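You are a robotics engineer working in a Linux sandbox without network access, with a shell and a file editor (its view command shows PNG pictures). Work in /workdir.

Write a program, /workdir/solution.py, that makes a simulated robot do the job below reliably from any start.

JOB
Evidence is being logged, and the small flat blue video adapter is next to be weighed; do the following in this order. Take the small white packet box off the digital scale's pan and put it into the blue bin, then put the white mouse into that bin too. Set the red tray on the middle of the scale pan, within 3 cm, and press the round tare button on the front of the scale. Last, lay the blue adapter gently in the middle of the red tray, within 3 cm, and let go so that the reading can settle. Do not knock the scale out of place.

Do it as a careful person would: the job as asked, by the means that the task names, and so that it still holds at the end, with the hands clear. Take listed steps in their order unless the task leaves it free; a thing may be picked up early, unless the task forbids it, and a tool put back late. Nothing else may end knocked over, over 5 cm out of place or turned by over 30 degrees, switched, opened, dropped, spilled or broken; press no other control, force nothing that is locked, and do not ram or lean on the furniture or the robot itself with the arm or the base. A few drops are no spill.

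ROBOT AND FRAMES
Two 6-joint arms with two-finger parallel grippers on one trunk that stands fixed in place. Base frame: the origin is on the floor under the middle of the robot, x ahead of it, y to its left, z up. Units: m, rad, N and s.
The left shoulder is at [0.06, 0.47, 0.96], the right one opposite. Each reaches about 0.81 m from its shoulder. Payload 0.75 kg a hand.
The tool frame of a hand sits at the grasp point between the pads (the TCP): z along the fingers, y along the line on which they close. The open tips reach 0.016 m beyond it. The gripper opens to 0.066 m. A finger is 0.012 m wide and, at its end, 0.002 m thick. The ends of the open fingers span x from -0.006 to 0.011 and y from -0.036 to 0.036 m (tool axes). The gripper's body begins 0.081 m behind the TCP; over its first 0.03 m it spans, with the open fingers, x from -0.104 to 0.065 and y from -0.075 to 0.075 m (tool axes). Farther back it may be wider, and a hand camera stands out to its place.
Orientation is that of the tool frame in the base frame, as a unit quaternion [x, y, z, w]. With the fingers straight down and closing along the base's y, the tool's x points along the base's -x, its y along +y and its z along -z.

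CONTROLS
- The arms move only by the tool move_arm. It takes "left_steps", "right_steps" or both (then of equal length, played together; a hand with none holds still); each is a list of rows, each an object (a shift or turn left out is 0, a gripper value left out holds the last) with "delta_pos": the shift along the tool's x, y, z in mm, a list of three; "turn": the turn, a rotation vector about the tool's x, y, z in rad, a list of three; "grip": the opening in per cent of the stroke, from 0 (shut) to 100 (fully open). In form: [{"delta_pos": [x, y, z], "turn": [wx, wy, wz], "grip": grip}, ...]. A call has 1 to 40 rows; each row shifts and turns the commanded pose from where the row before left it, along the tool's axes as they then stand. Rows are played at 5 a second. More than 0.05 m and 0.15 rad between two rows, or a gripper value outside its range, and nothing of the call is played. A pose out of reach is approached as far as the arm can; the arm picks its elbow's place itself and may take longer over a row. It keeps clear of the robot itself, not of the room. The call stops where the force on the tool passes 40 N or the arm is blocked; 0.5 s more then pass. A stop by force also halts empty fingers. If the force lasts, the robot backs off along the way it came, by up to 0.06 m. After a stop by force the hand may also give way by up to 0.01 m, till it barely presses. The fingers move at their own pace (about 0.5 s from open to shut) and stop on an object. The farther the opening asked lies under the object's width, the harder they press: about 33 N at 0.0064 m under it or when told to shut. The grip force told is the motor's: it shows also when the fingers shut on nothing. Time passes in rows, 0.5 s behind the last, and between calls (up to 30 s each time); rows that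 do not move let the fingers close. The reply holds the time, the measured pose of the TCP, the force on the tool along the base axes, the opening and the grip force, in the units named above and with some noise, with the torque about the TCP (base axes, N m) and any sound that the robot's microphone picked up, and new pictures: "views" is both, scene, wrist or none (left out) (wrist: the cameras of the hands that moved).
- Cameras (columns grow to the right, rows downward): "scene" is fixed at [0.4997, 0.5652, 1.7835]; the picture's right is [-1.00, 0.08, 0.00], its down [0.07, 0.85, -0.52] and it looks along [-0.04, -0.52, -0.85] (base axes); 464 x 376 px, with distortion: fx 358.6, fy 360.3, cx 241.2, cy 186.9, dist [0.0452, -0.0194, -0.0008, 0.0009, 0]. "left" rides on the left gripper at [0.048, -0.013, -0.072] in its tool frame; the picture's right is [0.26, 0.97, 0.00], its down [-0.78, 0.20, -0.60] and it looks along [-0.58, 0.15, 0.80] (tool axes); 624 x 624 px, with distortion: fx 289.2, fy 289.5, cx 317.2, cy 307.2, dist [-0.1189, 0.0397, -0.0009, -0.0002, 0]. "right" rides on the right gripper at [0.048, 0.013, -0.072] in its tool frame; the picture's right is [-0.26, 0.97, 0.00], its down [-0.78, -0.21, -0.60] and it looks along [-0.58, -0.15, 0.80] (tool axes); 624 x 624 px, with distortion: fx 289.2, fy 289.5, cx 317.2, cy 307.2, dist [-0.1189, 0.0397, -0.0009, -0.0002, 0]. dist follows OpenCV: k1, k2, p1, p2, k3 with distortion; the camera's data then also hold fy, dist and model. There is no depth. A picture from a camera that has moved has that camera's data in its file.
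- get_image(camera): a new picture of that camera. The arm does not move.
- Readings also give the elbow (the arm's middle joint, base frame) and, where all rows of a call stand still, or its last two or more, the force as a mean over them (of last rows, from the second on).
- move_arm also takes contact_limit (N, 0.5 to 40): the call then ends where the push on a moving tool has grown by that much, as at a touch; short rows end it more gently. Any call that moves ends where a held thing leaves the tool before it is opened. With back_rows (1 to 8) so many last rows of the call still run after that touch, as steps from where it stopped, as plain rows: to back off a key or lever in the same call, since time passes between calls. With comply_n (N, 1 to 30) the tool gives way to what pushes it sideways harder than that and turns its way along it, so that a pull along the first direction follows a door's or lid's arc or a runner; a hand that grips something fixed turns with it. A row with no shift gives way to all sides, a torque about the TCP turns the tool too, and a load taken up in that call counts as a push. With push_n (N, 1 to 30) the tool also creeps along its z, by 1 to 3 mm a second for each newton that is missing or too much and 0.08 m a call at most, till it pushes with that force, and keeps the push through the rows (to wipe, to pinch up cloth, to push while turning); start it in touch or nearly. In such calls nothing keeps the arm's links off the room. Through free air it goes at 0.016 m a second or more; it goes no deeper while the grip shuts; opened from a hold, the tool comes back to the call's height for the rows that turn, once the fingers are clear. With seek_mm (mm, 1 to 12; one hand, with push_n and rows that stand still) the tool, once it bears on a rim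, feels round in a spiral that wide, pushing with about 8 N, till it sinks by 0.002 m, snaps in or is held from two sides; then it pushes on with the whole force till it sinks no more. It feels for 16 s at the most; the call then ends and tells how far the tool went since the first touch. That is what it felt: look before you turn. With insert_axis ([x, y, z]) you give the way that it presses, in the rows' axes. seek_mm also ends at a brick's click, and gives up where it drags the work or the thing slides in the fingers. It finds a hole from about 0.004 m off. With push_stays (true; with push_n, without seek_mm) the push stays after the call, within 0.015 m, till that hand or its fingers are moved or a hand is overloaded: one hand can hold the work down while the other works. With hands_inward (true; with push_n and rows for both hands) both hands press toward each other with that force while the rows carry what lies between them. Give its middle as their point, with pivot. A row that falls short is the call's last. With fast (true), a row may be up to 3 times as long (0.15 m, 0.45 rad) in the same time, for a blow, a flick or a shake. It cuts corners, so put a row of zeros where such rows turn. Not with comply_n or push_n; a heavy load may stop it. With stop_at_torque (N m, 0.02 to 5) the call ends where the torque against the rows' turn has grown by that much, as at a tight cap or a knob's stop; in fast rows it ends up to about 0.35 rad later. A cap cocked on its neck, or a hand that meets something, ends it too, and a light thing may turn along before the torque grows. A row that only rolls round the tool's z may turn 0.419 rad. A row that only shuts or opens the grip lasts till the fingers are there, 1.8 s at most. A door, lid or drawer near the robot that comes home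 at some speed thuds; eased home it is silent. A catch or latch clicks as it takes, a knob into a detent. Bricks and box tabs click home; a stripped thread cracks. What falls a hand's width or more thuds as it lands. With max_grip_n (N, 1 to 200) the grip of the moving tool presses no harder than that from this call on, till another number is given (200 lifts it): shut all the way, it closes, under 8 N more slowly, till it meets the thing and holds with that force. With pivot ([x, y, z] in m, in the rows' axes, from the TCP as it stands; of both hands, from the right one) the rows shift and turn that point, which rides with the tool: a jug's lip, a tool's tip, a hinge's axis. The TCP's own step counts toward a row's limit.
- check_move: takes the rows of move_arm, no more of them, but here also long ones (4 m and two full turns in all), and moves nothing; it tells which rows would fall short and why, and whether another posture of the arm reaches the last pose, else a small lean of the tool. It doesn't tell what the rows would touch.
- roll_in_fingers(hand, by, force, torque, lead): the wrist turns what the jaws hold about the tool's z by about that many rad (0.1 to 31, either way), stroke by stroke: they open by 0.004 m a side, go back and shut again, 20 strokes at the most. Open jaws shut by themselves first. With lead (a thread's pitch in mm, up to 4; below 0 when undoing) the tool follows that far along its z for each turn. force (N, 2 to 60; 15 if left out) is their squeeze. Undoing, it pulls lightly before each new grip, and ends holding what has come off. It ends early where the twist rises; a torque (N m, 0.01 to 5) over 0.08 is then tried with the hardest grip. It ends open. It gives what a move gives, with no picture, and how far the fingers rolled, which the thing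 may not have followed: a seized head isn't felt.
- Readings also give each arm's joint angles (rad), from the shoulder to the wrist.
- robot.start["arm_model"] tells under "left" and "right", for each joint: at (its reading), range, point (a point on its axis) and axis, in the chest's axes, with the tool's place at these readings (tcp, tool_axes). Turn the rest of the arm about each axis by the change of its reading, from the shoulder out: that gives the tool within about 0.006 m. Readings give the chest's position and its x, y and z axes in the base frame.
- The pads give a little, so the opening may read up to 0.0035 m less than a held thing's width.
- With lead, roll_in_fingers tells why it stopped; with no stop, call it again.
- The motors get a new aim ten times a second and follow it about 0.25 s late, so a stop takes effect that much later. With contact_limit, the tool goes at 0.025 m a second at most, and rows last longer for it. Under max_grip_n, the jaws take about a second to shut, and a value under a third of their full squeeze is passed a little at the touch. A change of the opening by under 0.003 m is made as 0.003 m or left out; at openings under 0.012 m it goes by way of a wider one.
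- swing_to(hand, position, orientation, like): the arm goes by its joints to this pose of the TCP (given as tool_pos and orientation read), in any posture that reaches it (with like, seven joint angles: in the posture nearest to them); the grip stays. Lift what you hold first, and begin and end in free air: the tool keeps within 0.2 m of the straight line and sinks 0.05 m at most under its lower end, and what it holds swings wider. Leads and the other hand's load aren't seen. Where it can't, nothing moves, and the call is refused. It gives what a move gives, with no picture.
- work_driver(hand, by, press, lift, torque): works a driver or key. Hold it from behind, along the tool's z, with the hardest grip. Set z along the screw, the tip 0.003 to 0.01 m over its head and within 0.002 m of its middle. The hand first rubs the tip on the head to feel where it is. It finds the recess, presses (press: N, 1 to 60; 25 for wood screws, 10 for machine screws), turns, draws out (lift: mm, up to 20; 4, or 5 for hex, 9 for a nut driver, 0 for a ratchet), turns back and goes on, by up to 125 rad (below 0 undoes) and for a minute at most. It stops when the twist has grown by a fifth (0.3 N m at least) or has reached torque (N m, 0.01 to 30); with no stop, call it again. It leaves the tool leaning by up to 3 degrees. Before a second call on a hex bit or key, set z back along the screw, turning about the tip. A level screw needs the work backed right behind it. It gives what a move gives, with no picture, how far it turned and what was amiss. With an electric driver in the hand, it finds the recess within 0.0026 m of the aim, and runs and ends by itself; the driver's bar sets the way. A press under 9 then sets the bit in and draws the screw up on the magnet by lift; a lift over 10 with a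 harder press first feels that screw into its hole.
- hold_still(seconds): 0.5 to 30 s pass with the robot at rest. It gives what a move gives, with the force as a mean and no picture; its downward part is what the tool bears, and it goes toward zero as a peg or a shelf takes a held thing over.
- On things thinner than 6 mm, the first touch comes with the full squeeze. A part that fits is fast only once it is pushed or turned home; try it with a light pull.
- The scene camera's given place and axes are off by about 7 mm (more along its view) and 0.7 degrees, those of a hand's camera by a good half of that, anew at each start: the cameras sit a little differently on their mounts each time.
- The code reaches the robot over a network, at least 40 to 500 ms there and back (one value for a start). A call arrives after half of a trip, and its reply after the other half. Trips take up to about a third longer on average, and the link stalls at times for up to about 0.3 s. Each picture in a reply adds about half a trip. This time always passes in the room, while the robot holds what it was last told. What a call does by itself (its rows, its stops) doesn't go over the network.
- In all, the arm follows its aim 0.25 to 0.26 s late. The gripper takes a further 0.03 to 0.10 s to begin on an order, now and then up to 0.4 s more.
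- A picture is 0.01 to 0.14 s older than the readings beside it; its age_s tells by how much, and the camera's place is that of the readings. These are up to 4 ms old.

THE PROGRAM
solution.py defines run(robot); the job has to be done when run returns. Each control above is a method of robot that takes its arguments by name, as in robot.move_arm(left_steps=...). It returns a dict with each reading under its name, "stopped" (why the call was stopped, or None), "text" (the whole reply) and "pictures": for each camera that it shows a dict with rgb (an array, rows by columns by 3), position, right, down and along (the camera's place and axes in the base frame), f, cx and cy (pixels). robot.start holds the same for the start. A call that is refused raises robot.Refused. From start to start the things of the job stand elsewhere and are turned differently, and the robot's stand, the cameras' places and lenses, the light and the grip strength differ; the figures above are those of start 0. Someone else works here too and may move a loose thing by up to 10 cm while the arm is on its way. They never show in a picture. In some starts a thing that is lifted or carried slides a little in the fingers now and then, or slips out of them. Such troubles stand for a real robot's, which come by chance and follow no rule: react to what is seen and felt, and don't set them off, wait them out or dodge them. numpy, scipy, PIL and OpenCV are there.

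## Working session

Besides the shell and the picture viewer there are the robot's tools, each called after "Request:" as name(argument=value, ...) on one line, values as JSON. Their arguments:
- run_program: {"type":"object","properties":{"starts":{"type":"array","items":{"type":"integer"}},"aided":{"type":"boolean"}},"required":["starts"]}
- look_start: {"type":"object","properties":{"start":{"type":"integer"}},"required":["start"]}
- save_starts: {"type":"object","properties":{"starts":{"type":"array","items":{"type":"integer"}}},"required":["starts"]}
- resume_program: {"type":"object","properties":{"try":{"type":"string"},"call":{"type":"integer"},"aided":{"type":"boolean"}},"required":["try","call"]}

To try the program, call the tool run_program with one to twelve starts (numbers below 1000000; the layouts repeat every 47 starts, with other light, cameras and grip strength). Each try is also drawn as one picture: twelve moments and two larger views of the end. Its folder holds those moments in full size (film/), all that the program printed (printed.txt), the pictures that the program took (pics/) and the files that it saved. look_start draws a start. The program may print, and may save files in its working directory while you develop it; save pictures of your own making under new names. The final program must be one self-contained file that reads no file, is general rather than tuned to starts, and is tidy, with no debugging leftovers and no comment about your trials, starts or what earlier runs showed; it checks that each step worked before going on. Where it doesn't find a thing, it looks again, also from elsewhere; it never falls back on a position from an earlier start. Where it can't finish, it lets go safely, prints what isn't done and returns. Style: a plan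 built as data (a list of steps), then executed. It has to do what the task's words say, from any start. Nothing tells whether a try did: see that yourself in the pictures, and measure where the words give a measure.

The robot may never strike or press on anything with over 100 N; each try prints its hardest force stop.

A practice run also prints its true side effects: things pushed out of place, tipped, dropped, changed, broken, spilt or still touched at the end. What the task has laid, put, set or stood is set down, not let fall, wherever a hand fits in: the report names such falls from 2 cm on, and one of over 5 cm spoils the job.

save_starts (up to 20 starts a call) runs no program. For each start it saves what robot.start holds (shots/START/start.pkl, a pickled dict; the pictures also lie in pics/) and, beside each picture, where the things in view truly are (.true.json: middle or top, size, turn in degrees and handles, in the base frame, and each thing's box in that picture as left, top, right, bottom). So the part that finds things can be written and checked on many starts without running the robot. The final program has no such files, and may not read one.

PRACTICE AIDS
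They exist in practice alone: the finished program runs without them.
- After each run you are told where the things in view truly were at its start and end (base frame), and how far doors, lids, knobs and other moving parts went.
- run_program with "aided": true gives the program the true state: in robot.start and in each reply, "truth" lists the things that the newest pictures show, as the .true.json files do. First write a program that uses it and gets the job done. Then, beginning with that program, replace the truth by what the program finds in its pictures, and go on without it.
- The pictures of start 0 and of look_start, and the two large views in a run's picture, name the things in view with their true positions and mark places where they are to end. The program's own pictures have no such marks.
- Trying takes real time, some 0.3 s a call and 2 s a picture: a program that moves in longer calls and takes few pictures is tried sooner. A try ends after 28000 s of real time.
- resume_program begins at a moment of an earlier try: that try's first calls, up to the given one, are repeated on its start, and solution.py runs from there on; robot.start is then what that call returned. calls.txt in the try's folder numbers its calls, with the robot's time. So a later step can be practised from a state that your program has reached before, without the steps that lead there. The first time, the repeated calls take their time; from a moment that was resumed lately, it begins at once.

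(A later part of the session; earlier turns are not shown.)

```bash
cd /workdir; cat dev/src/h_motion.py dev/src/i_cell.py
```

```text
# ---------------------------------------------------------------- moving the arms

class Setback(Exception):
    """Something did not go as planned; the step looks afresh and tries again."""


FAST, CAREFUL, SLOW = 0.03, 0.012, 0.004  # m a row
STRETCHED = 0.65  # the elbow's bend
BEARING = 14.5  # N upwards, which friction in the joints alone does not reach


def joint_lag(joints, drag):
    """How far the joints trail their command: they sag, and friction drags against their last movement."""
    reach = UPPER_ARM * np.sin(joints[1]) + FOREARM * np.sin(joints[1] + joints[2])
    friction = np.array([2.4, 6.6 + 28 * reach, 8, 2.5, 4, 2.6])
    return (drag * friction - (0, 57 * reach - 5, 4.5, 0, 0, 0)) / 1000


def line(start, end, pace, spin=0):
    """Poses from start to end that turn about the vertical and lean by the least; spin adds whole turns."""
    z, w = Rotation.from_matrix(end[:3, :3] @ start[:3, :3].T).as_quat(canonical=True)[2:]
    yaw = 2 * np.arctan2(z, w) + 2 * np.pi * spin
    lean = rotvec(end[:3, :3] @ (about(2, yaw) @ start[:3, :3]).T)
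    way = end[:3, 3] - start[:3, 3]
    count = int(max(length(way), (abs(yaw) + length(lean)) * 0.25) / pace) + 1
    share = np.linspace(0, 1, count + 1)[1:]
    leans = turn(share[:, None] * (about(2, yaw * (share - 1)) @ lean))
    return frame(start[:3, 3] + share[:, None] * way, leans @ about(2, yaw * share) @ start[:3, :3])


def swing(side, start, end, pace):
    """Poses from start to end between which each joint turns evenly."""
    first, last = joints_of(side, np.array([start, end]))
    count = int(length((last - first) * (0.6, 0.6, 0.4, 0.25, 0.25, 0.25)) / pace) + 1
    return tool_of(side, np.linspace(first, last, count + 1)[1:])


def route(side, start, end, balls, obstacles, pace):
    """The lowest path of up, across and down that keeps the balls on the tool clear of the obstacles."""
    paths, ends = [], np.array([start, end])
    stretches = np.maximum(overreach(side, ends), EASY)
    for height, inward in itertools.product(np.arange(0.88, 1.22, 0.025), (0, 0.08)):
        raised = within_reach(side, shift(ends, np.maximum(height - ends[:, 2, 3:], 0) * UP), stretches)
        top, beyond = shift(raised, (-inward, 0, 0))
        up = within_reach(side, line(start, top, pace), stretches[0])
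        down = within_reach(side, line(beyond, end, pace), stretches[1])
        level = [(0, within_reach(side, line(top, beyond, pace, spin), stretches.max())) for spin in (0, -1, 1)]
        for handicap, across in level + [(1, swing(side, top, beyond, pace))]:
            path = np.concatenate([up, across, down])
            joints = joints_of(side, path)
            if np.abs(np.diff(joints, axis=0)).max() < 1:
                cost = crowding(path, balls, obstacles, 0.03) + excess(overreach(side, path), EASY, 0.01)
                cost += excess(np.abs(joints[:, 4] - 1.27), 0.85, 0.01) + excess(np.abs(joints[:, 5]), 2.95, 0.02)
                paths.append((cost.max() + 0.05 * cost.sum() + 0.03 * len(path) + handicap, path))
    if not paths:
        raise Setback("no way for the arm")
    return min(paths, key=lambda entry: entry[0])[1]


class Arm:
    """Drives one arm so that its hand truly goes where it is asked to, in spite of its soft joints."""

    def __init__(self, side, cell):
        self.side, self.cell = side, cell
        self.bias, self.drag = np.zeros(6), np.zeros(6)
        self.command = self.lead(joints_of(side, self.reading(cell.robot.start)), self.drag)

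    def reading(self, reply):
        rotation = Rotation.from_quat(reply[f"{self.side}_orientation"]).as_matrix()
        return frame(reply[f"{self.side}_tool_pos"], rotation)

    @property
    def joints(self):
        return self.cell.estimate.joints[self.side]

    @property
    def tool(self):
        return self.cell.estimate.tool(self.side)

    @property
    def opening(self):
        return self.cell.estimate.openings[self.side]

    @property
    def load(self):
        return self.cell.estimate.held_by(self.side)

    @property
    def hold(self):
        return self.cell.estimate.hold(self.load)

    @property
    def handling(self):
        return self.cell.courses[self.load].transfers[0].handling

    @property
    def stretch(self):
        """From 0 for a bent arm to 1 for a straight one, which is less exact."""
        return np.clip((1.1 - self.joints[2]) / 0.5, 0, 1)

    def balls(self, opening):
        """Balls that fill the hand and its load, in the tool frame."""
        if not self.load:
            return hand_balls(opening)
        balls = thing_balls(self.load)
        return np.vstack([hand_balls(self.opening), np.c_[apply(self.hold, balls[:, :3]), balls[:, 3]]])

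    def lead(self, joints, drag):
        """The command that brings the joints to these angles."""
        return tool_of(self.side, np.clip(joints + self.bias + joint_lag(joints, drag), *JOINT_RANGE))

    def play(self, commands, opening=None, **options):
        """Send the commands as rows; the fingers move on the way, or after it if it is a single step."""
        poses = [self.command]
        for command in commands:
            poses += list(line(poses[-1], command, 0.036))
        poses.append(poses[-1])
        rows = [{"delta_pos": (1000 * step[:3, 3]).tolist(), "turn": rotvec(step[:3, :3]).tolist()}
                for step in inv(poses[:-1]) @ poses[1:]]
        rows[-1] = {}
        if opening is not None:
            rows[-1 if len(commands) == 1 else 0]["grip"] = 100 * opening / FULL_OPENING
        for first in range(0, len(rows), 40):
            reply = self.cell.robot.move_arm(**{f"{self.side}_steps": rows[first:first + 40]}, **options)
            self.cell.read(reply)
            self.command = poses[min(first + 40, len(rows))]
            if reply["stopped"] or "out of reach" in reply["text"]:
                self.bias, self.drag = np.zeros(6), np.zeros(6)
                self.command = self.reading(reply) if reply["stopped"] else self.lead(self.joints, self.drag)
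                return {**reply, "stopped": reply["stopped"] or "out of reach"}
        return reply

    def commands(self, path):
        """The commands for a path.

        Where the lift and the elbow of a stretched arm move against each other, their friction reads as a large
        force. So there they take turns, first the one that raises the hand.
        """
        commands, last = [], self.joints
        for joints in self.cell.estimate.joints_for(self.side, path):
            self.drag = drag = np.clip(self.drag + (joints - last) / 0.003, -1, 1)
            if min(last[2], joints[2]) > STRETCHED or drag[1] * drag[2] > -0.3:
                commands.append(self.lead(joints, drag))
            else:
                lowering, raising = np.eye(6)[[1, 2] if drag[1] > 0 else [2, 1]]
                stops = np.linspace(last, joints, 2 + int(abs(joints[2] - last[2]) / 0.07))
                for start, end in itertools.pairwise(stops):
                    raised = end - (lowering - np.eye(6)[4]) * (lowering @ (end - start))
                    commands += 2 * [self.lead(raised, drag * (1 - 1.3 * lowering))]
                    commands += 2 * [self.lead(end, drag * (1 - 1.3 * raising))]
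                self.drag = drag * (1 - 1.3 * raising)
            last = joints
        return commands, last

    def follow(self, path, opening=None, touching=False):
        """Go through the poses. A stop of the stretched arm may come of its friction, so it tries on from there."""
        stalls = 0
        while stalls < 4:
            commands, joints = self.commands(path)
            reply = self.play(commands, opening)
            if self.load and ("left the tool" in str(reply["stopped"])
                              or self.opening < max(self.handling.width - 0.012, 0.0004)):
                self.cell.dropped(self.load)
            if not reply["stopped"]:
                if not touching:
                    self.bias += np.clip(joints - self.joints, -0.012, 0.012)
                return reply
            if self.joints[2] > STRETCHED + 0.15:
                break
            passed = length(gap(path, self.tool) * spreads(1, 10)).argmin()
            path, stalls = path[passed:], stalls + (0.3 if passed else 1)
        self.cell.bumped(self)

    def go(self, goal, pace=CAREFUL, tolerance=0.002):
        """Go straight to a pose."""
        self.arrive(within_reach(self.side, line(self.tool, goal, pace), UTMOST), tolerance)

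    def arrive(self, path, tolerance, opening=None):
        """Follow the path and correct what is left of the way; where something blocks it, go back a little."""
        way_back, before = np.concatenate([path[-2::-1], self.tool[None]])[:4], None
        for part in (path, path[-1:], path[-1:], path[-1:]):
            reply = self.follow(part, opening if before is None else None)
            allowed, way = tolerance + 0.003 * self.stretch, gap(self.tool, path[-1])[:3]
            left = length(np.minimum(way, (1, 1, 0)))  # hanging low is not being blocked
            borne = way[2] < -0.005 and reply[f"{self.side}_ft_force"][2] > BEARING
            stuck = before is not None and left > allowed and near(self.tool, before, left / 4, 1)
            if borne or stuck:
                self.bias[:] = 0
            if borne or (stuck and left > 0.006 + 0.004 * self.stretch):
                self.follow(way_back)
                self.cell.bumped(self)
            if stuck or near(self.tool, path[-1], allowed, 10 * allowed):
                return
            before = self.tool

    def travel(self, goal, opening=None, tolerance=0.006):
        """Go to a pose over or around whatever is in the way; an empty hand opens as asked."""
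        pace, opening = (0.7 * FAST, None) if self.load else (FAST, opening)
        balls = self.balls(max(self.opening, opening or 0))
        self.arrive(route(self.side, self.tool, goal, balls, self.cell.standing(), pace), tolerance, opening)

    def grip(self, opening, **options):
        """Cease to push, and move the fingers."""
        self.drag *= 0.3
        self.play([self.lead(self.joints, self.drag)], opening, **options)

    def withdraw(self, way, distance):
        """Draw the hand back the way it came."""
        distances = [*np.arange(1, 5) * 0.007, *np.linspace(0.035, distance, 1 + round((distance - 0.035) / CAREFUL))]
        self.follow(np.array([backed_off(self.side, self.tool, way, distance) for distance in distances]))


# ---------------------------------------------------------------- looking

FAR_CORNERS = (0.42, 0.46)  # a hand that only looks keeps out of them, as tall things may stand there
PARKED = {"left": frame((0.3, 0.48, 1.12), pointing(-15 * DEGREE, 20 * DEGREE)),
          "right": frame((0.31, -0.38, 1.12), pointing(25 * DEGREE, 20 * DEGREE))}


class Cell:
    """The robot at its desk: its arms, and what its cameras have told so far."""

    def __init__(self, robot):
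        self.robot, self.estimate = robot, Estimate()
        self.arms = {side: Arm(side, self) for side in SHOULDERS}
        self.sought = {}  # the things that need a close look, with the spot where each was last
        self.uncalibrated = set(SHOULDERS)  # the cameras whose places their own fingers have yet to tell
        self.courses, self.surveyed, self.tared = {}, False, False
        self.read(robot.start)
        for side, arm in self.arms.items():
            camera = Picture(side, robot.start["pictures"][side]).pose
            self.estimate.mounts[side] = inv(arm.reading(robot.start)) @ camera
        self.study(Picture("scene", robot.start["pictures"]["scene"]), ["scale", "box"])

    def read(self, reply):
        for side, arm in self.arms.items():
            self.estimate.read_arm(side, arm.reading(reply))
            self.estimate.openings[side] = reply[f"{side}_gripper_width"]

    def standing(self):
        """The poses of the known things that no hand holds."""
        return {name: self.estimate.pose(name) for name, holder in self.estimate.holders.items() if not holder}

    def unknown(self, *names):
        return [name for name in names if name not in self.estimate.anchors]

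    def contents(self, owner):
        if owner not in ("bin", "tray"):
            return []
        shape, to_owner = SHAPES[owner], inv(self.estimate.pose(owner))
        return [name for name, pose in self.standing().items() if name != owner
                and (np.abs(middle(name, to_owner @ pose) - shape.middle) < (shape.high - shape.low) / 2).all()]

    def doubt(self, *names):
        for name in names:
            self.sought[name] = middle(name, self.estimate.pose(name))
            self.doubt(*self.contents(name))

    def take(self, name, side, course):
        """Note that a hand holds the thing; what lies in it has to be found anew, and an empty tray tared anew."""
        contents = self.contents(name)
        self.tared &= name != "tray" or bool(contents)
        for other in contents:
            self.estimate.lose(other)
        self.courses[name] = course
        self.estimate.put(name, self.estimate.pose(name), IN_HAND, side)

    def dropped(self, name):
        self.doubt(name)
        self.estimate.lose(name)
        raise Setback(f"the {name} slipped out of the fingers")

    def bumped(self, arm):
        points = apply(arm.tool, arm.balls(arm.opening)[:, :3])
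        self.doubt(*(name for name, pose in self.standing().items()
                     if name != "scale" and SHAPES[name].distance(pose, points).min() < 0.06))
        raise Setback(f"the {arm.side} arm was stopped")

    def look(self, camera, wanted=()):
        """Bring the estimate up to date by a new picture, and tell which things it bears out or refutes."""
        picture = Picture(camera, self.robot.get_image(camera=camera)["pictures"][camera])
        if camera != "scene":
            self.estimate.read_arm(camera, picture.pose @ inv(self.estimate.mounts[camera]))
        return self.study(picture, wanted)

    def confirm(self, name, *cameras, unseen=False):
        """Make sure that the thing is where it is taken to be; the first camera that can tell decides."""
        verdicts = [self.look(camera, [name]) for camera in cameras]
        if not next((verdict[name] for verdict in verdicts if name in verdict), unseen):
            self.doubt(name)
            raise Setback(f"the {name} is not where it was")

    def study(self, picture, wanted):
        """Fit the known things to the picture, and search it for the wanted ones."""
        if picture.camera in self.uncalibrated:
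            self.uncalibrated.remove(picture.camera)
            self.estimate = register(picture, self.estimate, FINGERS).estimate
        estimate = self.estimate
        for name, holder in estimate.holders.items():
            if holder:
                estimate.drift(name, 1.0, IN_HAND / 2)
            else:
                play = 0.0003 if name == "scale" else 0.003 if name in wanted else 0.001
                estimate.drift(name, (1, 1, 0, 0, 0, 1), spreads((play, play, 0.0005), (0.3, 0.3, 600 * play)))
        names, load = list(estimate.anchors), estimate.held_by(picture.camera)
        if picture.camera != "scene" and not load:
            names += FINGERS
        if load and not near(hold := seen_hold(picture, estimate, load), estimate.hold(load), 0.005, 6 * DEGREE):
            estimate.put(load, estimate.tool(picture.camera) @ hold, IN_HAND, picture.camera)
        view = register(picture, estimate, names)
        if view.support.get("scale", 1) < CLEAR:
            loosened = copy.deepcopy(estimate)
            loosened.drift("scale", 1.0, spreads((0.015, 0.015, 0), (0, 0, 2)))
            other = register(picture, loosened, names)
            if "scale" in other.support and other.trusts("scale"):
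                estimate, view = loosened, other
        supports, shares = dict(view.support), dict(view.seen_share)
        while not all(map(view.trusts, view.support)):
            view = register(picture, estimate, list(filter(view.trusts, view.support)))
        names, found = list(view.support), {}
        for name in wanted:
            pose = self.search_for(view, name, supports.get(name, 0), shares.get(name, 0))
            if pose is not None:
                found[name] = pose
                view.estimate.put(name, pose, RESTING)
        for name, pose in found.items():
            if name in estimate.anchors:
                self.doubt(*self.contents(name))
            estimate.put(name, pose, ANYWHERE)
        if found:
            view = View(picture, estimate).fit(list(dict.fromkeys([*names, *found])), view.estimate.errors)
        self.estimate = view.estimate
        verdicts = {name: name in names for name, support in supports.items()
                    if (name in names and shares[name] > 0.2) or (support < REFUTED and shares[name] > 0.3)}
        return {**verdicts, **dict.fromkeys(found, True)}

    def search_for(self, view, name, support, share):
        """A pose for the thing that fits clearly better than the one it has, if any. Only a hand's camera is
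        sharp enough to overrule what is known."""
        estimate, rests = view.estimate, RESTS.get(name, [np.eye(3)])
        if name in estimate.anchors:
            if view.picture.camera == "scene" or support > (CLEAR if name == "scale" else 0.97):
                return None
            if share < 0.3 and name not in self.sought:
                return None
            radius = 0.03 if support > CLEAR else 0.13
            pose, score = search(view, name, middle(name, estimate.pose(name)), radius, rests)
            return pose if score > support * share ** 0.2 + 0.03 else None
        if name in self.sought:
            return search(view, name, self.sought[name], 0.22, rests)[0]
        if name == "box" and "scale" in estimate.anchors and not self.surveyed:
            return search(view, name, estimate.pose("scale")[:3, 3] + PAN_TOP * UP, 0.2, rests[:1])[0]
        return search(view, name, np.zeros(3), 9, rests if self.surveyed else rests[:1])[0]

    def use(self, side):
        """The arm, once the other one is out of its way."""
        self.park(other_side(side))
        return self.arms[side]

    def parked(self, side):
        return near(self.arms[side].tool, PARKED[side], 0.04, 0.3)

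    def park(self, side):
        if not self.parked(side):
            self.arms[side].travel(PARKED[side], FULL_OPENING, 0.02)

    def viewpoint(self, side, spot, aside):
        """The cost and the pose from which a hand's camera best sees the spot from above, past fingers and load."""
        arm, mount, count = self.arms[side], self.estimate.mounts[side], 3000
        way = spot - SHOULDERS[side]
        places = spot * (1, 1, 0) + RANDOM.uniform((-0.3, -0.25, 1.0), (0.1, 0.25, 1.2), (count, 3))
        headings = np.arctan2(way[1], way[0]) + RANDOM.uniform(-1.2, 1.2, count)
        tools = within_reach(side, frame(places, pointing(headings, RANDOM.uniform(0, 1, count))), -0.03)
        probes = apply(inv(tools @ mount), spot + np.vstack([ring(0.04, 4), ring(0.12, 8)])).reshape(-1, 3)
        hidden = np.abs(probes[:, :2]).max(1) > probes[:, 2]
        before = [(FINGER, place) for place in finger_places(arm.opening if arm.load else FULL_OPENING)]
        for shape, pose in before + ([(SHAPES[arm.load], arm.hold)] if arm.load else []):
            hidden |= shape.hits(inv(mount) @ pose, probes, shrink=-0.005).any(0)
        off = (tools @ mount)[:, :3, 3] - spot - (0, aside, 0.28)
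        costs = 30 * hidden.reshape(count, -1).mean(1) + (length(off) / 0.08) ** 2 + awkwardness(side, tools)
        best = np.argsort(costs)[:1000]
        balls = arm.balls(FULL_OPENING)
        x, y, _ = np.moveaxis(apply(tools[best], balls[:, :3]), -1, 0)
        cornered = np.minimum(x - FAR_CORNERS[0], np.abs(y) - FAR_CORNERS[1]) + balls[:, 3]
        costs = costs[best] + crowding(tools[best], balls, self.standing(), 0.04) + excess(cornered.max(1), 0, 0.005)
        return costs.min() + 2 * self.parked(side), tools[best[costs.argmin()]]

    def look_at(self, spot, name, aside=0.0):
        """Bring a hand's camera to bear on a spot, and tell whether it shows the thing."""
        views = {side: self.viewpoint(side, spot, aside) for side in SHOULDERS}
        side = min(views, key=lambda side: views[side][0])
        self.use(side).travel(views[side][1], FULL_OPENING, 0.02)
        return self.look(side, [name]).get(name)

    def find_again(self, name):
        """Look from three sides at the spot where the thing was last."""
        spot = self.sought[name]
        spot[2] = self.estimate.ground(name, spot[None])[0]
        found = any(self.look_at(spot + 0.02 * UP, name, aside) for aside in (0.0, 0.12, -0.12))
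        del self.sought[name]
        if found:
            return True
        if name in ("box", "mouse") and DESK_TOP < spot[2] < DESK_TOP + BIN_HEIGHT:
            self.estimate.put(name, resting(name, np.eye(3), spot), RESTING)  # it went into the bin, and is not outside
            return True
        self.estimate.lose(name)
        return False

    def sightings(self, name):
        """Look after look for a thing: from where the hands are, then from all over the desk."""
        for side in SHOULDERS:
            yield self.look(side, [name]).get(name)
        for y, x in itertools.product((-0.15, 0.4, 0.12, -0.45), (0.42, 0.62)):
            yield self.look("scene", [name]).get(name)
            yield self.look_at(np.array([x, y, DESK_TOP]), name)

    def find(self, name):
        """Look for a thing where it was, then everywhere; a sighting counts once a close look confirms it."""
        if name in self.sought and self.find_again(name):
            return
        for _ in filter(None, self.sightings(name)):
            self.doubt(name)
            if self.find_again(name):
                return
        raise Setback(f"the {name} is nowhere to be seen")
```

```bash
cd /workdir; ls runs/020* ; for d in runs/020/*; do echo == $d; cat $d/printed.txt 2>/dev/null; done; ls dev
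```

```text
runs/020_start283:
calls.txt
film
film.png
pics
printed.txt
solution.py

runs/020_start284:
calls.txt
film
film.png
pics
printed.txt
solution.py

runs/020_start285:
calls.txt
film
film.png
pics
printed.txt
solution.py

runs/020_start287:
calls.txt
film
film.png
pics
printed.txt
solution.py

runs/020_start289:
calls.txt
film
film.png
pics
printed.txt
solution.py

runs/020_start294:
calls.txt
film
film.png
pics
printed.txt
solution.py

runs/020_start300:
calls.txt
film
film.png
pics
printed.txt
solution.py

runs/020_start304:
calls.txt
film
film.png
pics
printed.txt
solution.py

runs/020_start311:
calls.txt
film
film.png
pics
printed.txt
solution.py

runs/020_start313:
calls.txt
film
film.png
pics
printed.txt
solution.py

runs/020_start316:
calls.txt
film
film.png
pics
printed.txt
solution.py

runs/020_start322:
calls.txt
film
film.png
pics
printed.txt
solution.py
== runs/020/*
ana.py
ana2.py
build.sh
cams.py
cams_005_start5.pkl
cams_005_start8.pkl
debug.py
e1.py
e2.py
ed.py
fake.py
fit0.py
g.pkl
geo.py
grip.py
jerr.py
kin.py
lg.sh
m1.png
m2.png
mont.py
moved.py
old
rp.py
sb.sh
sol.py
src
t1.py
t2.py
t3.py
t4.py
t5.py
t6.py
t7.py
t8.py
t9.py
table.py
u1.py
u2.py
u3.py
u4.py
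w1.py
w2.py
w3.py
w4.py
w5.py
w6.py
w6.txt
w7.py
white.pkl
x_fric.py
x_ik.py
x_stair.py
xlib.py
y1.py
y10.py
y11.py
y12.py
y13.py
y13b.py
y14.py
y15.py
y2.py
y3.py
y4.py
y5.py
y6.py
y7.py
y8.py
y9.py
z1.py
z2.py
z3.py
z3b.py
z4.py
z5.py
z6.py
```

```bash
cd /workdir; for s in 313 322 289 316; do echo == $s; cat runs/020_start$s/printed.txt; done; head -c 6000 runs/020_start313/calls.txt; ls runs/020_start313/pics | head -80
```

```text
== 313
put the box into the bin: the box slipped out of the fingers
put the mouse into the bin: the mouse is not where it was
== 322
put the box into the bin: the box has slid in the fingers
put the box into the bin: the box slipped out of the fingers
put the mouse into the bin: the mouse slipped out of the fingers
put the mouse into the bin: the mouse slipped out of the fingers
put the tray on the scale: the tray is not where it was
put the adapter into the tray: the adapter slipped out of the fingers
== 289
put the box into the bin: the box has slid in the fingers
put the box into the bin: the box is not where it was
== 316
put the tray on the scale: the tray is not where it was
put the adapter into the tray: the adapter slipped out of the fingers
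1 5.7 s move_arm
2 8.7 s move_arm
3 9.0 s get_image
4 9.8 s get_image
5 19.8 s get_image
6 20.9 s get_image
7 24.4 s get_image
8 25.4 s get_image
9 39.9 s move_arm
10 40.3 s get_image
11 45.8 s move_arm
12 46.1 s get_image
13 80.5 s move_arm
14 84.3 s move_arm
15 85.5 s move_arm
16 85.9 s get_image
17 88.7 s move_arm
18 90.3 s move_arm
19 90.7 s get_image
20 93.3 s move_arm
21 95.8 s move_arm
22 97.0 s move_arm
23 99.4 s move_arm
24 101.5 s move_arm
25 101.8 s get_image
26 122.5 s move_arm
27 129.6 s move_arm
28 129.9 s get_image
29 164.7 s move_arm
30 173.0 s move_arm
31 173.3 s get_image
32 193.6 s move_arm
33 197.8 s move_arm
34 198.2 s get_image
35 226.1 s move_arm
36 231.1 s move_arm
37 231.5 s get_image
38 235.6 s move_arm
39 237.2 s move_arm
40 237.5 s get_image
41 241.3 s move_arm
42 243.7 s move_arm
43 245.2 s move_arm
44 247.2 s move_arm
45 247.5 s get_image
46 264.8 s move_arm
47 265.1 s get_image
48 266.6 s get_image
49 269.6 s move_arm
50 273.8 s move_arm
51 275.6 s move_arm
52 275.9 s get_image
53 280.9 s move_arm
54 284.0 s move_arm
55 285.5 s move_arm
56 288.7 s move_arm
57 289.0 s get_image
58 303.4 s move_arm
59 306.5 s move_arm
60 312.1 s move_arm
61 313.4 s move_arm
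62 313.8 s get_image
63 316.2 s move_arm
64 317.8 s move_arm
65 318.1 s get_image
66 320.5 s move_arm
67 323.5 s move_arm
68 325.8 s move_arm
69 328.4 s move_arm
70 328.7 s get_image
71 341.4 s move_arm
72 341.8 s get_image
73 343.6 s get_image
74 345.8 s move_arm
75 347.9 s move_arm
76 349.1 s move_arm
77 351.0 s move_arm
78 351.3 s get_image
79 353.7 s move_arm
80 356.7 s move_arm
81 358.2 s move_arm
82 361.4 s move_arm
83 361.7 s get_image
84 366.8 s move_arm
85 367.1 s get_image
86 370.0 s move_arm
87 370.3 s get_image
88 374.7 s move_arm
89 376.6 s move_arm
90 378.2 s move_arm
91 379.7 s move_arm
92 382.1 s move_arm
93 403.8 s move_arm
94 404.1 s get_image
95 406.4 s move_arm
96 408.1 s move_arm
97 408.4 s get_image
98 410.6 s move_arm
99 411.8 s move_arm
100 414.3 s move_arm
101 416.5 s move_arm
102 418.6 s move_arm
103 418.9 s get_image
104 431.2 s move_arm
105 436.1 s move_arm
106 437.9 s move_arm
107 438.3 s get_image
108 440.2 s get_image
109 442.9 s move_arm
110 445.0 s move_arm
111 446.8 s move_arm
112 447.2 s get_image
113 450.6 s move_arm
114 453.4 s move_arm
115 454.8 s move_arm
116 461.3 s move_arm
117 461.6 s get_image
118 471.0 s move_arm
119 471.4 s get_image
000_left.json
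000_left.png
000_right.json
000_right.png
000_scene.json
000_scene.png
004_scene.json
004_scene.png
005_right.json
005_right.png
006_scene.json
006_scene.png
007_left.json
007_left.png
008_scene.json
008_scene.png
009_right.json
009_right.png
012_right.json
012_right.png
015_right.json
015_right.png
021_left.json
021_left.png
024_left.json
024_left.png
033_left.json
033_left.png
038_left.json
038_left.png
042_right.json
042_right.png
046_left.json
046_left.png
050_right.json
050_right.png
053_right.json
053_right.png
059_right.json
059_right.png
062_right.json
062_right.png
063_scene.json
063_scene.png
067_right.json
067_right.png
073_right.json
073_right.png
079_left.json
079_left.png
082_left.json
082_left.png
088_left.json
088_left.png
091_left.json
091_left.png
092_scene.json
092_scene.png
097_left.json
097_left.png
102_left.json
102_left.png
105_left.json
105_left.png
107_left.json
107_left.png
116_left.json
116_left.png
119_left.json
119_left.png
125_left.json
125_left.png
130_left.json
130_left.png
131_scene.json
131_scene.png
135_left.json
135_left.png
140_left.json
140_left.png
```

```bash
cd /workdir; cat dev/debug.py; cat dev/build.sh; ls runs | tail -70 | tr '\n' ' '; grep -l "slipped" runs/*/printed.txt | wc -l; grep -H "slipped\|slid" runs/*/printed.txt | cut -c1-170
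```

```text
# ======== development only
import pickle as _pk, time as _time, traceback as _tb
_LOG = open("dbg.txt", "w")
_CALLS = []; _STUD = []
np.set_printoptions(precision=3, suppress=True, linewidth=220)
_NAMES={'parcel scale':'scale','parts bin':'bin','reject tray':'tray','screen wipes box':'box','mouse':'mouse','video adapter':'adapter'}
_T = {}
def _d(*a): print(*a, file=_LOG, flush=True)
def _truth(things):
    for t in things or []:
        n=_NAMES.get(t['name'])
        if n is None or (n=='mouse' and abs(t['centre'][0]-0.52)<0.06 and t['yaw']==-95 and t['centre'][1]<-0.35): continue
        _T[n]=t
class _Spy:
    def __init__(s, r): s.r=r; s.start=r.start; s.Refused=r.Refused; s.n=0; s.t=0; _truth(r.start.get('truth')); _CALLS.append(('start',{},r.start))
    def __getattr__(s, k):
        f=getattr(s.r,k)
        def g(**kw):
            rep=f(**kw); s.n+=1; _truth(rep.get('truth')); _CALLS.append((k,kw,rep)); s.t=rep.get('t',s.t)
            extra=[l for l in rep['text'].split('\n') if not l.startswith(('t:','left_','right_','left joints','right joints','chest','truth','stops so far')) and k!='get_image']
            if rep.get('stopped') or extra: _d('   #%d'%s.n,'STOP' if rep.get('stopped') else 'text',str(extra)[:170])
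            return rep
        return g
def _draw(view):
    im=np.ascontiguousarray(view.picture.rgb[...,::-1]);B=view.bodies()
    for n,e in view.edges(list(B)).items():
        e.search(4);tot=e.pull(B[n][1],1.5)[1]
        for u,f,o in zip(e.pixels,tot,e.outline): cv2.circle(im,tuple(np.round(u).astype(int)),1,((0,255,0) if o else (255,255,0)) if f>0.2 else (255,0,255),-1)
    return im
def _wrap(cls,name,fn):
    old=getattr(cls,name)
    setattr(cls,name,lambda self,*a,**k: fn(old,self,*a,**k))
def _study(old,self,picture,wanted):
    _STUD.append((self.robot.n,picture.camera,list(wanted),copy.deepcopy(self.estimate.__dict__),copy.deepcopy(self.sought),self.surveyed))
    t=_time.process_time();res=old(self,picture,wanted);est=self.estimate;v=View(picture,est);B=v.bodies();out=''
    for n,e in v.edges(list(B)).items():
        e.search(4);sup=np.where(e.spill(),-1,np.minimum(e.pull(B[n][1],1.5)[1]/0.4,1))[e.outline].mean()
        out+=' | %s%s %.2f/%.1f'%({'first finger':'0','second finger':'1'}.get(n,n[:3]),{True:'',False:'!',None:'?'}[res.get(n)],sup,e.seen_share)
        if n in _T:
            t_=_T[n];p=est.pose(n);c=middle(n,p) if n!='scale' else p[:3,3]+(-0.02,0,0.21)
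            per=180 if n in('box','tray') else 360
            y=(np.degrees(np.arctan2(p[1,0],p[0,0]))-t_['yaw']-90*(n=='scale')+per/2)%per-per/2
            out+=' (%.0f %.0f %.0f y%.0f'%(*((c-t_['centre'])*1000),y)+(' t%.0f/%.0f)'%(np.degrees(np.arccos(min(1,p[2,2]))),t_['tilt']) if est.holders[n] or t_['tilt'] else ')')
    _d('#%d look %s %s %.1fs'%(self.robot.n,picture.camera,list(wanted),_time.process_time()-t)+out)
    cv2.imwrite('v%03d.jpg'%self.robot.n,_draw(v),[1,85])
    return res
_wrap(Cell,'study',_study)
def _follow(old,self,path,opening=None,touching=False,**k):
    rep=old(self,path,opening,touching,**k);g=gap(path[-1],self.tool)
    _d('   #%d t%.0f %s n%d to %s err %s %s F%s w%.1f%s'%(self.cell.robot.n,self.cell.robot.t,self.side[0],len(path),path[-1][:3,3],np.round(g[:3]*1000,1),np.round(np.degrees(length(g[3:])),1),rep[self.side+'_ft_force'],self.opening*1000,(' touch' if touching else '')+' b%.0f/%.0f e%.2f'%(*(self.bias[1:3]*1000),self.joints[2])))
    return rep
_wrap(Arm,'follow',_follow)
def _grip(old,self,o,**k):
    old(self,o,**k);_d('   #%d grip %.0f -> %.1f force %s'%(self.cell.robot.n,o*1000,self.opening*1000,_CALLS[-1][2][self.side+'_grasp_force']))
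_wrap(Arm,'grip',_grip)
_bc=best_course
def best_course(transfers,poses,start=None):
    t=_time.process_time();c=_bc(transfers,poses,start)
    _d('plan',' '.join('%s:%s>%s'%(x.side[0],x.name,x.owner) for x in transfers),'cost %.1f'%c.cost,'tilt %.0f'%np.degrees(np.arccos(-c.grasp[2,2])),'target',c.target[:3,3],'lean %.0f'%np.degrees(np.arccos(min(1,c.target[2,2]))),'%.1fs'%(_time.process_time()-t))
    return c
_init=Setback.__init__
def _sb(self,*a): _d('SETBACK',*a); _init(self,*a)
Setback.__init__=_sb
_run=run
def run(robot):
    try: _run(_Spy(robot))
    except Exception: _d(_tb.format_exc()); print(_tb.format_exc()[-600:])
    finally:
        for c in _CALLS:
            for p in c[2].get('pictures',{}).values(): p['rgb']=cv2.imencode('.png',p['rgb'],[16,1])[1]
        _pk.dump(_CALLS,open('calls.pkl','wb'));_pk.dump(_STUD,open('studies.pkl','wb'))
#!/bin/bash
cd /workdir/dev; cat src/*.py > sol.py
if [ "$1" = final ]; then cp sol.py ../solution.py; elif [ "$1" = dev ]; then cat sol.py debug.py > ../solution.py; fi
014_start21 014_start22 014_start24 014_start25 014_start30 014_start34 014_start36 014_start6 014_start9 015_start27 015_start28 015_start29 015_start32 015_start33 015_start35 015_start36 015_start37 015_start38 015_start39 015_start40 015_start6 016_start1 016_start2 016_start3 016_start4 016_start40 016_start41 016_start42 016_start43 016_start44 016_start46 016_start5 016_start8 017_start100 017_start105 017_start110 017_start115 017_start120 017_start125 017_start130 017_start135 017_start140 017_start145 017_start150 017_start155 018_start125 019_start125 019_start172 019_start201 019_start203 019_start207 019_start208 019_start211 019_start212 019_start213 019_start215 019_start216 019_start219 020_start283 020_start284 020_start285 020_start287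 020_start289 020_start294 020_start300 020_start304 020_start311 020_start313 020_start316 020_start322 16
runs/009_start2/printed.txt:put the mouse into the bin: the mouse slipped out of the fingers
runs/010_start0/printed.txt:put the mouse into the bin: the mouse slipped out of the fingers
runs/010_start45/printed.txt:put the adapter into the tray: the adapter slipped out of the fingers
runs/013_start6/printed.txt:put the box into the bin: the box slipped out of the fingers
runs/013_start6/printed.txt:put the tray on the scale: the tray slipped out of the fingers
runs/013_start6/printed.txt:put the tray on the scale: the tray slipped out of the fingers
runs/015_start33/printed.txt:put the adapter into the tray: the adapter slipped out of the fingers
runs/016_start40/printed.txt:put the box into the bin: the box slipped out of the fingers
runs/016_start43/printed.txt:put the tray on the scale: the tray slipped out of the fingers
runs/016_start43/printed.txt:put the adapter into the tray: the adapter slipped out of the fingers
runs/016_start43/printed.txt:put the adapter into the tray: the adapter slipped out of the fingers
runs/016_start46/printed.txt:put the adapter into the tray: the adapter slipped out of the fingers
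runs/016_start5/printed.txt:put the box into the bin: the box has slid in the fingers
runs/016_start5/printed.txt:put the tray on the scale: the tray slipped out of the fingers
runs/016_start5/printed.txt:put the tray on the scale: the tray slipped out of the fingers
runs/017_start140/printed.txt:put the box into the bin: the box slipped out of the fingers
runs/018_start125/printed.txt:put the box into the bin: the box slipped out of the fingers
runs/019_start125/printed.txt:put the adapter into the tray: the adapter slipped out of the fingers
runs/019_start203/printed.txt:put the adapter into the tray: the adapter slipped out of the fingers
runs/020_start289/printed.txt:put the box into the bin: the box has slid in the fingers
runs/020_start313/printed.txt:put the box into the bin: the box slipped out of the fingers
runs/020_start316/printed.txt:put the adapter into the tray: the adapter slipped out of the fingers
runs/020_start322/printed.txt:put the box into the bin: the box has slid in the fingers
runs/020_start322/printed.txt:put the box into the bin: the box slipped out of the fingers
runs/020_start322/printed.txt:put the mouse into the bin: the mouse slipped out of the fingers
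runs/020_start322/printed.txt:put the mouse into the bin: the mouse slipped out of the fingers
runs/020_start322/printed.txt:put the adapter into the tray: the adapter slipped out of the fingers
```

```bash
cd /workdir; cat dev/mont.py | head -30; cat runs/018_start125/dbg.txt | cut -c1-220 | head -70
```

```text
import sys,cv2,numpy as np
def mont(files,cols,out,scale=1.0,labels=None):
    ims=[cv2.imread(f) if isinstance(f,str) else f for f in files]
    h=max(i.shape[0] for i in ims);w=max(i.shape[1] for i in ims)
    rows=(len(ims)+cols-1)//cols
    M=np.zeros((rows*h,cols*w,3),np.uint8)
    for k,i in enumerate(ims):
        i=i.copy()
        if labels: cv2.putText(i,str(labels[k]),(5,20),0,0.6,(0,255,255),2)
        M[k//cols*h:k//cols*h+i.shape[0],k%cols*w:k%cols*w+i.shape[1]]=i
    if scale!=1: M=cv2.resize(M,None,fx=scale,fy=scale,interpolation=cv2.INTER_AREA if scale<1 else cv2.INTER_CUBIC)
    cv2.imwrite(out,M)
if __name__=='__main__':
    mont(sys.argv[4:],int(sys.argv[1]),sys.argv[2],float(sys.argv[3]),[ '/'.join(f.split('/')[-3:]).replace('/pics','').replace('.png','') for f in sys.argv[4:]])
#0 look scene ['scale', 'box'] 2.2s | sca 0.99/0.9 (2 -4 -0 y1) | box 0.99/0.7 (3 -4 -0 y4)
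   #1 t6 l n11 to [0.3  0.48 1.12] err [-1.2  0.7 -1.3] 0.2 F[7.5, 2.8, 9.0] w66.0 b5/-7 e1.75
   #2 t8 r n9 to [ 0.31 -0.38  1.12] err [-0.4 -0.2 -1.4] 0.2 F[9.5, 1.6, 8.6] w66.0 b0/-4 e1.70
#3 look scene [] 0.4s | sca 0.99/0.9 (1 -6 -0 y1) | box 1.00/0.7 (1 -6 -0 y4)
#4 look right ['bin', 'tray', 'mouse'] 8.7s | sca? 0.99/0.1 (1 -6 -0 y1) | tra 1.00/0.8 (23 -1 0 y-4) | 0 0.85/1.0 | 1 1.00/1.0
#5 look scene [] 0.4s | sca 0.99/0.9 (2 0 -0 y1) | box 1.00/0.7 (3 1 -0 y3) | tra 0.87/0.8 (6 -1 0 y-1)
#6 look left ['adapter'] 1.7s | sca 0.99/0.9 (3 1 0 y0) | ada 1.00/1.0 (1 2 -0 y2) | 0 0.98/1.0 | 1 0.85/1.0
#7 look scene [] 0.6s | sca 0.99/0.9 (3 1 -0 y0) | box 1.00/0.7 (3 1 -0 y3) | tra 0.86/0.8 (6 -1 0 y-0) | ada 1.00/1.0 (2 1 -0 y1)
#8 look scene ['bin'] 0.7s | sca 0.99/0.9 (3 1 -0 y0) | box 1.00/0.7 (3 1 -0 y3) | tra 0.86/0.8 (5 -1 0 y-0) | ada 1.00/1.0 (2 1 -0 y1)
   #9 t25 l n10 to [0.335 0.407 1.09 ] err [ 1.1 -0.6 -1.2] 0.5 F[-10.2, 2.5, -9.0] w66.0 b-4/-4 e1.57
#10 look left ['bin'] 2.3s | sca 0.99/0.5 (2 1 0 y0) | box 1.00/1.0 (2 1 0 y2) | tra? 0.99/0.1 (5 -1 0 y-0) | ada 1.00/1.0 (0 2 -0 y1) | bin 1.00/0.6 (6 -3 -0 y1) | 0 0.98/1.0 | 1 1.00/1.0
   #11 t36 l n19 to [0.516 0.025 1.016] err [ 1.5  0.6 -1.3] 0.4 F[1.1, -1.2, 7.2] w66.0 b-11/5 e0.70
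#12 look left ['bin'] 0.7s | tra 0.99/0.5 (3 1 0 y0) | bin 0.97/0.8 (2 2 -0 y1) | 0 0.98/1.0 | 1 0.98/1.0
#13 look scene ['mouse'] 5.9s | sca 0.97/0.9 (1 2 -0 y0) | box 0.99/0.7 (0 2 -0 y2) | ada 1.00/1.0 (0 3 -0 y1) | bin? 0.49/0.7 (2 1 -0 y1)
   #14 t50 l n26 to [0.435 0.333 1.098] err [-1.9 -0.3  2.5] 0.8 F[17.7, -6.7, 10.4] w66.0 b-2/1 e1.07
#15 look left ['mouse'] 6.4s | sca 1.00/0.3 (1 2 -0 y0) | box 0.99/0.6 (1 3 -0 y1) | 0 1.00/1.0 | 1 0.98/1.0
#16 look scene ['mouse'] 6.0s | sca 0.99/0.8 (1 2 -0 y0) | box 1.00/0.7 (1 3 -0 y1) | tra 0.86/0.8 (2 0 0 y0) | ada 1.00/1.0 (1 3 -0 y1) | bin? 0.48/0.7 (2 1 -0 y0)
   #17 t68 l n18 to [0.506 0.352 1.113] err [ 1.5  0.6 -2.4] 0.2 F[-21.9, 3.9, -13.3] w66.0 b-9/6 e0.72
#18 look left ['mouse'] 7.2s | sca 0.98/0.5 (0 2 -0 y0) | box 0.99/0.6 (1 2 0 y1) | ada? 0.99/0.2 (-0 3 -0 y1) | bin 1.00/0.4 (3 2 -0 y0) | mou 0.98/0.7 (345 -489 1 y-66) | 0 0.99/1.0 | 1 1.00/1.0
   #19 t78 l n11 to [0.3  0.48 1.12] err [-1.5  0.1 -1.4] 0.4 F[10.3, 0.2, 6.5] w66.0 b-9/3 e1.75
   #20 t82 r n12 to [ 0.578 -0.371  1.113] err [ 1.4  2.1 -1.5] 0.4 F[-24.3, -7.4, -12.7] w66.0 b-11/8 e0.71
#21 look right ['mouse'] 1.1s | mou 0.80/1.0 (348 -488 1 y-63) | 0 1.00/1.0 | 1 0.79/1.0
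plan l:box>bin r:mouse>bin cost 12.2 tilt 44 target [ 0.587 -0.012  0.848] lean 2 19.7s
   #22 t106 r n11 to [ 0.31 -0.38  1.12] err [-0.3  1.4 -0.8] 0.6 F[9.5, 4.2, 6.4] w66.0 b-3/-1 e1.72
   #23 t110 l n13 to [0.48  0.242 1.1  ] err [ 0.8  2.  -1.5] 0.4 F[-9.5, 9.0, -5.7] w66.0 b-11/4 e1.41
#24 look left ['box'] 1.4s | sca 0.99/0.5 (1 2 -0 y0) | box 1.00/0.7 (2 2 -0 y0) | bin 1.00/0.3 (5 2 -0 y-0) | 0! 0.08/1.0 | 1 1.00/1.0
   #25 t112 l n1 to [0.48  0.242 1.1  ] err [ 0.4 -1.8  0.3] 0.2 F[2.8, -2.8, -0.1] w66.0 b-14/8 e1.40
   #26 t114 l n3 to [0.489 0.242 1.071] err [-1.4  0.7 -0.4] 0.2 F[1.7, -2.5, 6.7] w66.0 b-10/2 e1.47
#27 look left ['box'] 1.5s | sca 0.98/0.5 (1 2 -0 y0) | box 1.00/0.8 (2 2 0 y0) | bin 1.00/0.3 (5 2 -0 y-1) | 0! 0.23/1.0 | 1 1.00/1.0
   #28 t117 l n1 to [0.491 0.242 1.065] err [-0.   0.3  1.1] 0.2 F[1.4, -2.7, 6.4] w66.0 b-11/8 e1.47
   #29 t119 l n8 to [0.499 0.242 1.038] err [-0.1  0.4 -0.5] 0.3 F[0.6, -2.9, 6.0] w66.0 b-10/6 e1.52
   #30 grip 0 -> 49.1 force 11.8
   #31 t123 l n5 to [0.489 0.243 1.071] err [-0.6  1.2 -2.5] 0.3 F[1.3, 1.2, -11.2] w49.1 b-9/-4 e1.48
#32 look left [] 0.9s | sca 0.97/0.4 (1 2 -0 y0) | box 1.00/0.8 (2 3 -0 y-0 t0/0) | bin 1.00/0.3 (5 2 -0 y-1) | 0? 0.07/0.5 | 1? 0.98/0.4
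plan l:box>bin r:mouse>bin cost 8.2 tilt 90 target [ 0.588 -0.013  0.845] lean 0 8.9s
   #33 STOP ['stopped in row 5 (left hand): the held thing left the tool; the commanded pose is now the measured one']
SETBACK the box slipped out of the fingers
   #34 t139 l n11 to [0.444 0.213 1.163] err [-1.4  2.1  7.4] 1.0 F[-17.0, 10.8, -16.2] w66.0 b12/4 e0.71
#35 look left ['box'] 8.6s | sca 0.97/0.4 (1 2 -0 y0) | tra 1.00/1.0 (3 1 0 y0) | bin 1.00/0.7 (5 1 -0 y0) | box 1.00/1.0 (1 3 -0 y1) | 0 1.00/1.0 | 1 0.77/1.0
plan l:box>bin r:mouse>bin cost 14.4 tilt 57 target [ 0.575 -0.015  0.85 ] lean 3 21.5s
   #36 t174 l n14 to [0.48  0.235 1.095] err [-1.9 -0.3 -0.6] 0.3 F[2.0, -1.6, 6.7] w66.0 b18/-5 e1.62
#37 look left ['box'] 1.5s | sca 0.99/0.4 (1 2 -0 y0) | bin 0.84/0.2 (5 2 -0 y0) | box 1.00/0.6 (1 2 -0 y1) | 0! 0.17/1.0 | 1 1.00/1.0
   #38 t176 l n1 to [0.48  0.235 1.095] err [-0.3 -0.3  0.1] 0.3 F[-9.0, 9.1, -4.7] w66.0 b16/-3 e1.60
   #39 t178 l n3 to [0.485 0.235 1.065] err [ 1.6  0.3 -1.1] 0.2 F[0.6, -1.9, 7.0] w66.0 b13/-4 e1.67
#40 look left ['box'] 1.4s | sca 0.96/0.4 (1 2 -0 y0) | bin 0.71/0.2 (5 2 -0 y0) | box 0.99/0.6 (1 2 -0 y1) | 0! 0.14/1.0 | 1 1.00/0.9
   #41 t180 l n1 to [0.486 0.235 1.058] err [-0.6  0.1 -0.9] 0.4 F[-1.2, 2.1, 2.8] w66.0 b12/-3 e1.68
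   #42 t183 l n7 to [0.49  0.234 1.031] err [1.1 0.  2.3] 0.2 F[0.7, -2.2, 6.0] w66.0 b12/7 e1.72
   #43 t184 l n1 to [0.49  0.234 1.031] err [-0.2 -0.1 -1.5] 0.3 F[2.7, -3.5, 4.3] w66.0 b12/-0 e1.73
   #44 grip 0 -> 49.1 force 11.9
   #45 t188 l n5 to [0.484 0.234 1.064] err [ 0.2 -0.2 -0.8] 0.3 F[1.9, 0.5, -11.2] w49.1 b8/1 e1.67
#46 look left [] 0.8s | sca? 0.98/0.2 (1 2 -0 y0) | bin 0.72/0.2 (6 2 -0 y0) | box 1.00/0.7 (2 3 1 y1 t1/0) | 0? 0.02/0.3 | 1? 0.89/0.2
plan l:box>bin r:mouse>bin cost 9.5 tilt 90 target [ 0.581 -0.011  0.849] lean 2 6.3s
   #47 t203 l n18 to [0.565 0.004 1.042] err [-0.7  2.3  0.6] 0.5 F[-23.2, 15.8, -7.1] w49.1 b11/0 e0.55
#48 look left ['bin'] 0.5s | bin 0.85/0.2 (3 2 -0 y0) | box 1.00/0.7 (3 3 1 y1 t3/4) | 0? 0.92/0.3 | 1? 0.37/0.2
#49 look scene ['bin'] 0.9s | sca 0.99/1.0 (1 3 -0 y0) | ada 1.00/1.0 (0 3 -0 y1) | bin? 0.44/0.6 (2 2 -0 y0) | mou? 0.61/1.0 (348 -488 1 y-63) | box 0.99/0.4 (2 3 2 y1 t3/4)
   #50 t207 l n1 to [0.563 0.003 1.042] err [ 0.7 -2.4  0.5] 0.6 F[9.6, -6.9, 4.4] w49.1 b2/12 e0.56
   #51 t209 l n5 to [ 0.576 -0.006  0.992] err [-1.7 -0.5 -2.4] 0.4 F[-21.9, 14.4, -3.0] w49.1 b4/5 e0.59
   #52 t210 l n4 to [ 0.578 -0.008  0.952] err [2.5 0.2 4.4] 0.5 F[4.9, -4.1, 6.2] w49.1 b-1/17 e0.62
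#53 look left ['bin'] 1.1s | bin 0.86/0.3 (2 2 -0 y-0) | box 1.00/0.6 (2 3 1 y0 t3/3) | 0? 1.00/0.3 | 1? 0.62/0.2
   #54 t213 l n1 to [ 0.578 -0.007  0.945] err [ 1.7  0.8 -2.6] 0.6 F[17.6, -11.5, 0.5] w49.1 b-4/14 e0.67
   #55 t215 l n8 to [ 0.578 -0.007  0.927] err [-0.1  1.5  4.4] 0.4 F[-9.2, 5.7, 2.4] w49.1 touch b-4/14 e0.70
   #56 grip 62 -> 62.1 force 0.2
   #57 t220 l n11 to [0.565 0.003 1.041] err [-1.6 -0.5 15.6] 2.0 F[20.9, -14.6, 0.8] w62.1 b8/21 e0.57
#58 look left ['box'] 0.6s | bin 0.95/0.5 (3 2 -0 y0) | mou 0.81/1.0 (346 -486 1 y-63) | box 1.00/0.3 (2 2 -0 y0) | 0 0.98/1.0 | 1 0.86/1.0
plan r:mouse>bin cost 8.1 tilt 29 target [ 0.645 -0.087  0.856] lean 13 6.3s
   #60 t237 l n20 to [0.3  0.48 1.12] err [-4.6 -0.4 -7.7] 1.4 F[3.0, -1.8, -8.3] w66.0 b19/9 e1.77
   #61 t241 r n16 to [ 0.682 -0.413  0.917] err [-1.1 -7.7 -9. ] 1.1 F[-21.5, -3.3, -1.6] w66.0 b-12/-11 e0.89
   #62 t243 r n1 to [ 0.682 -0.413  0.917] err [2.6 3.1 5.3] 0.8 F[-2.5, -1.3, -9.4] w66.0 b-11/1 e0.87
#63 look right ['mouse'] 4.8s | mou? 0.17/1.0 (346 -486 1 y-63) | 0 0.82/1.0 | 1 0.76/1.0
SETBACK the mouse is not where it was
```

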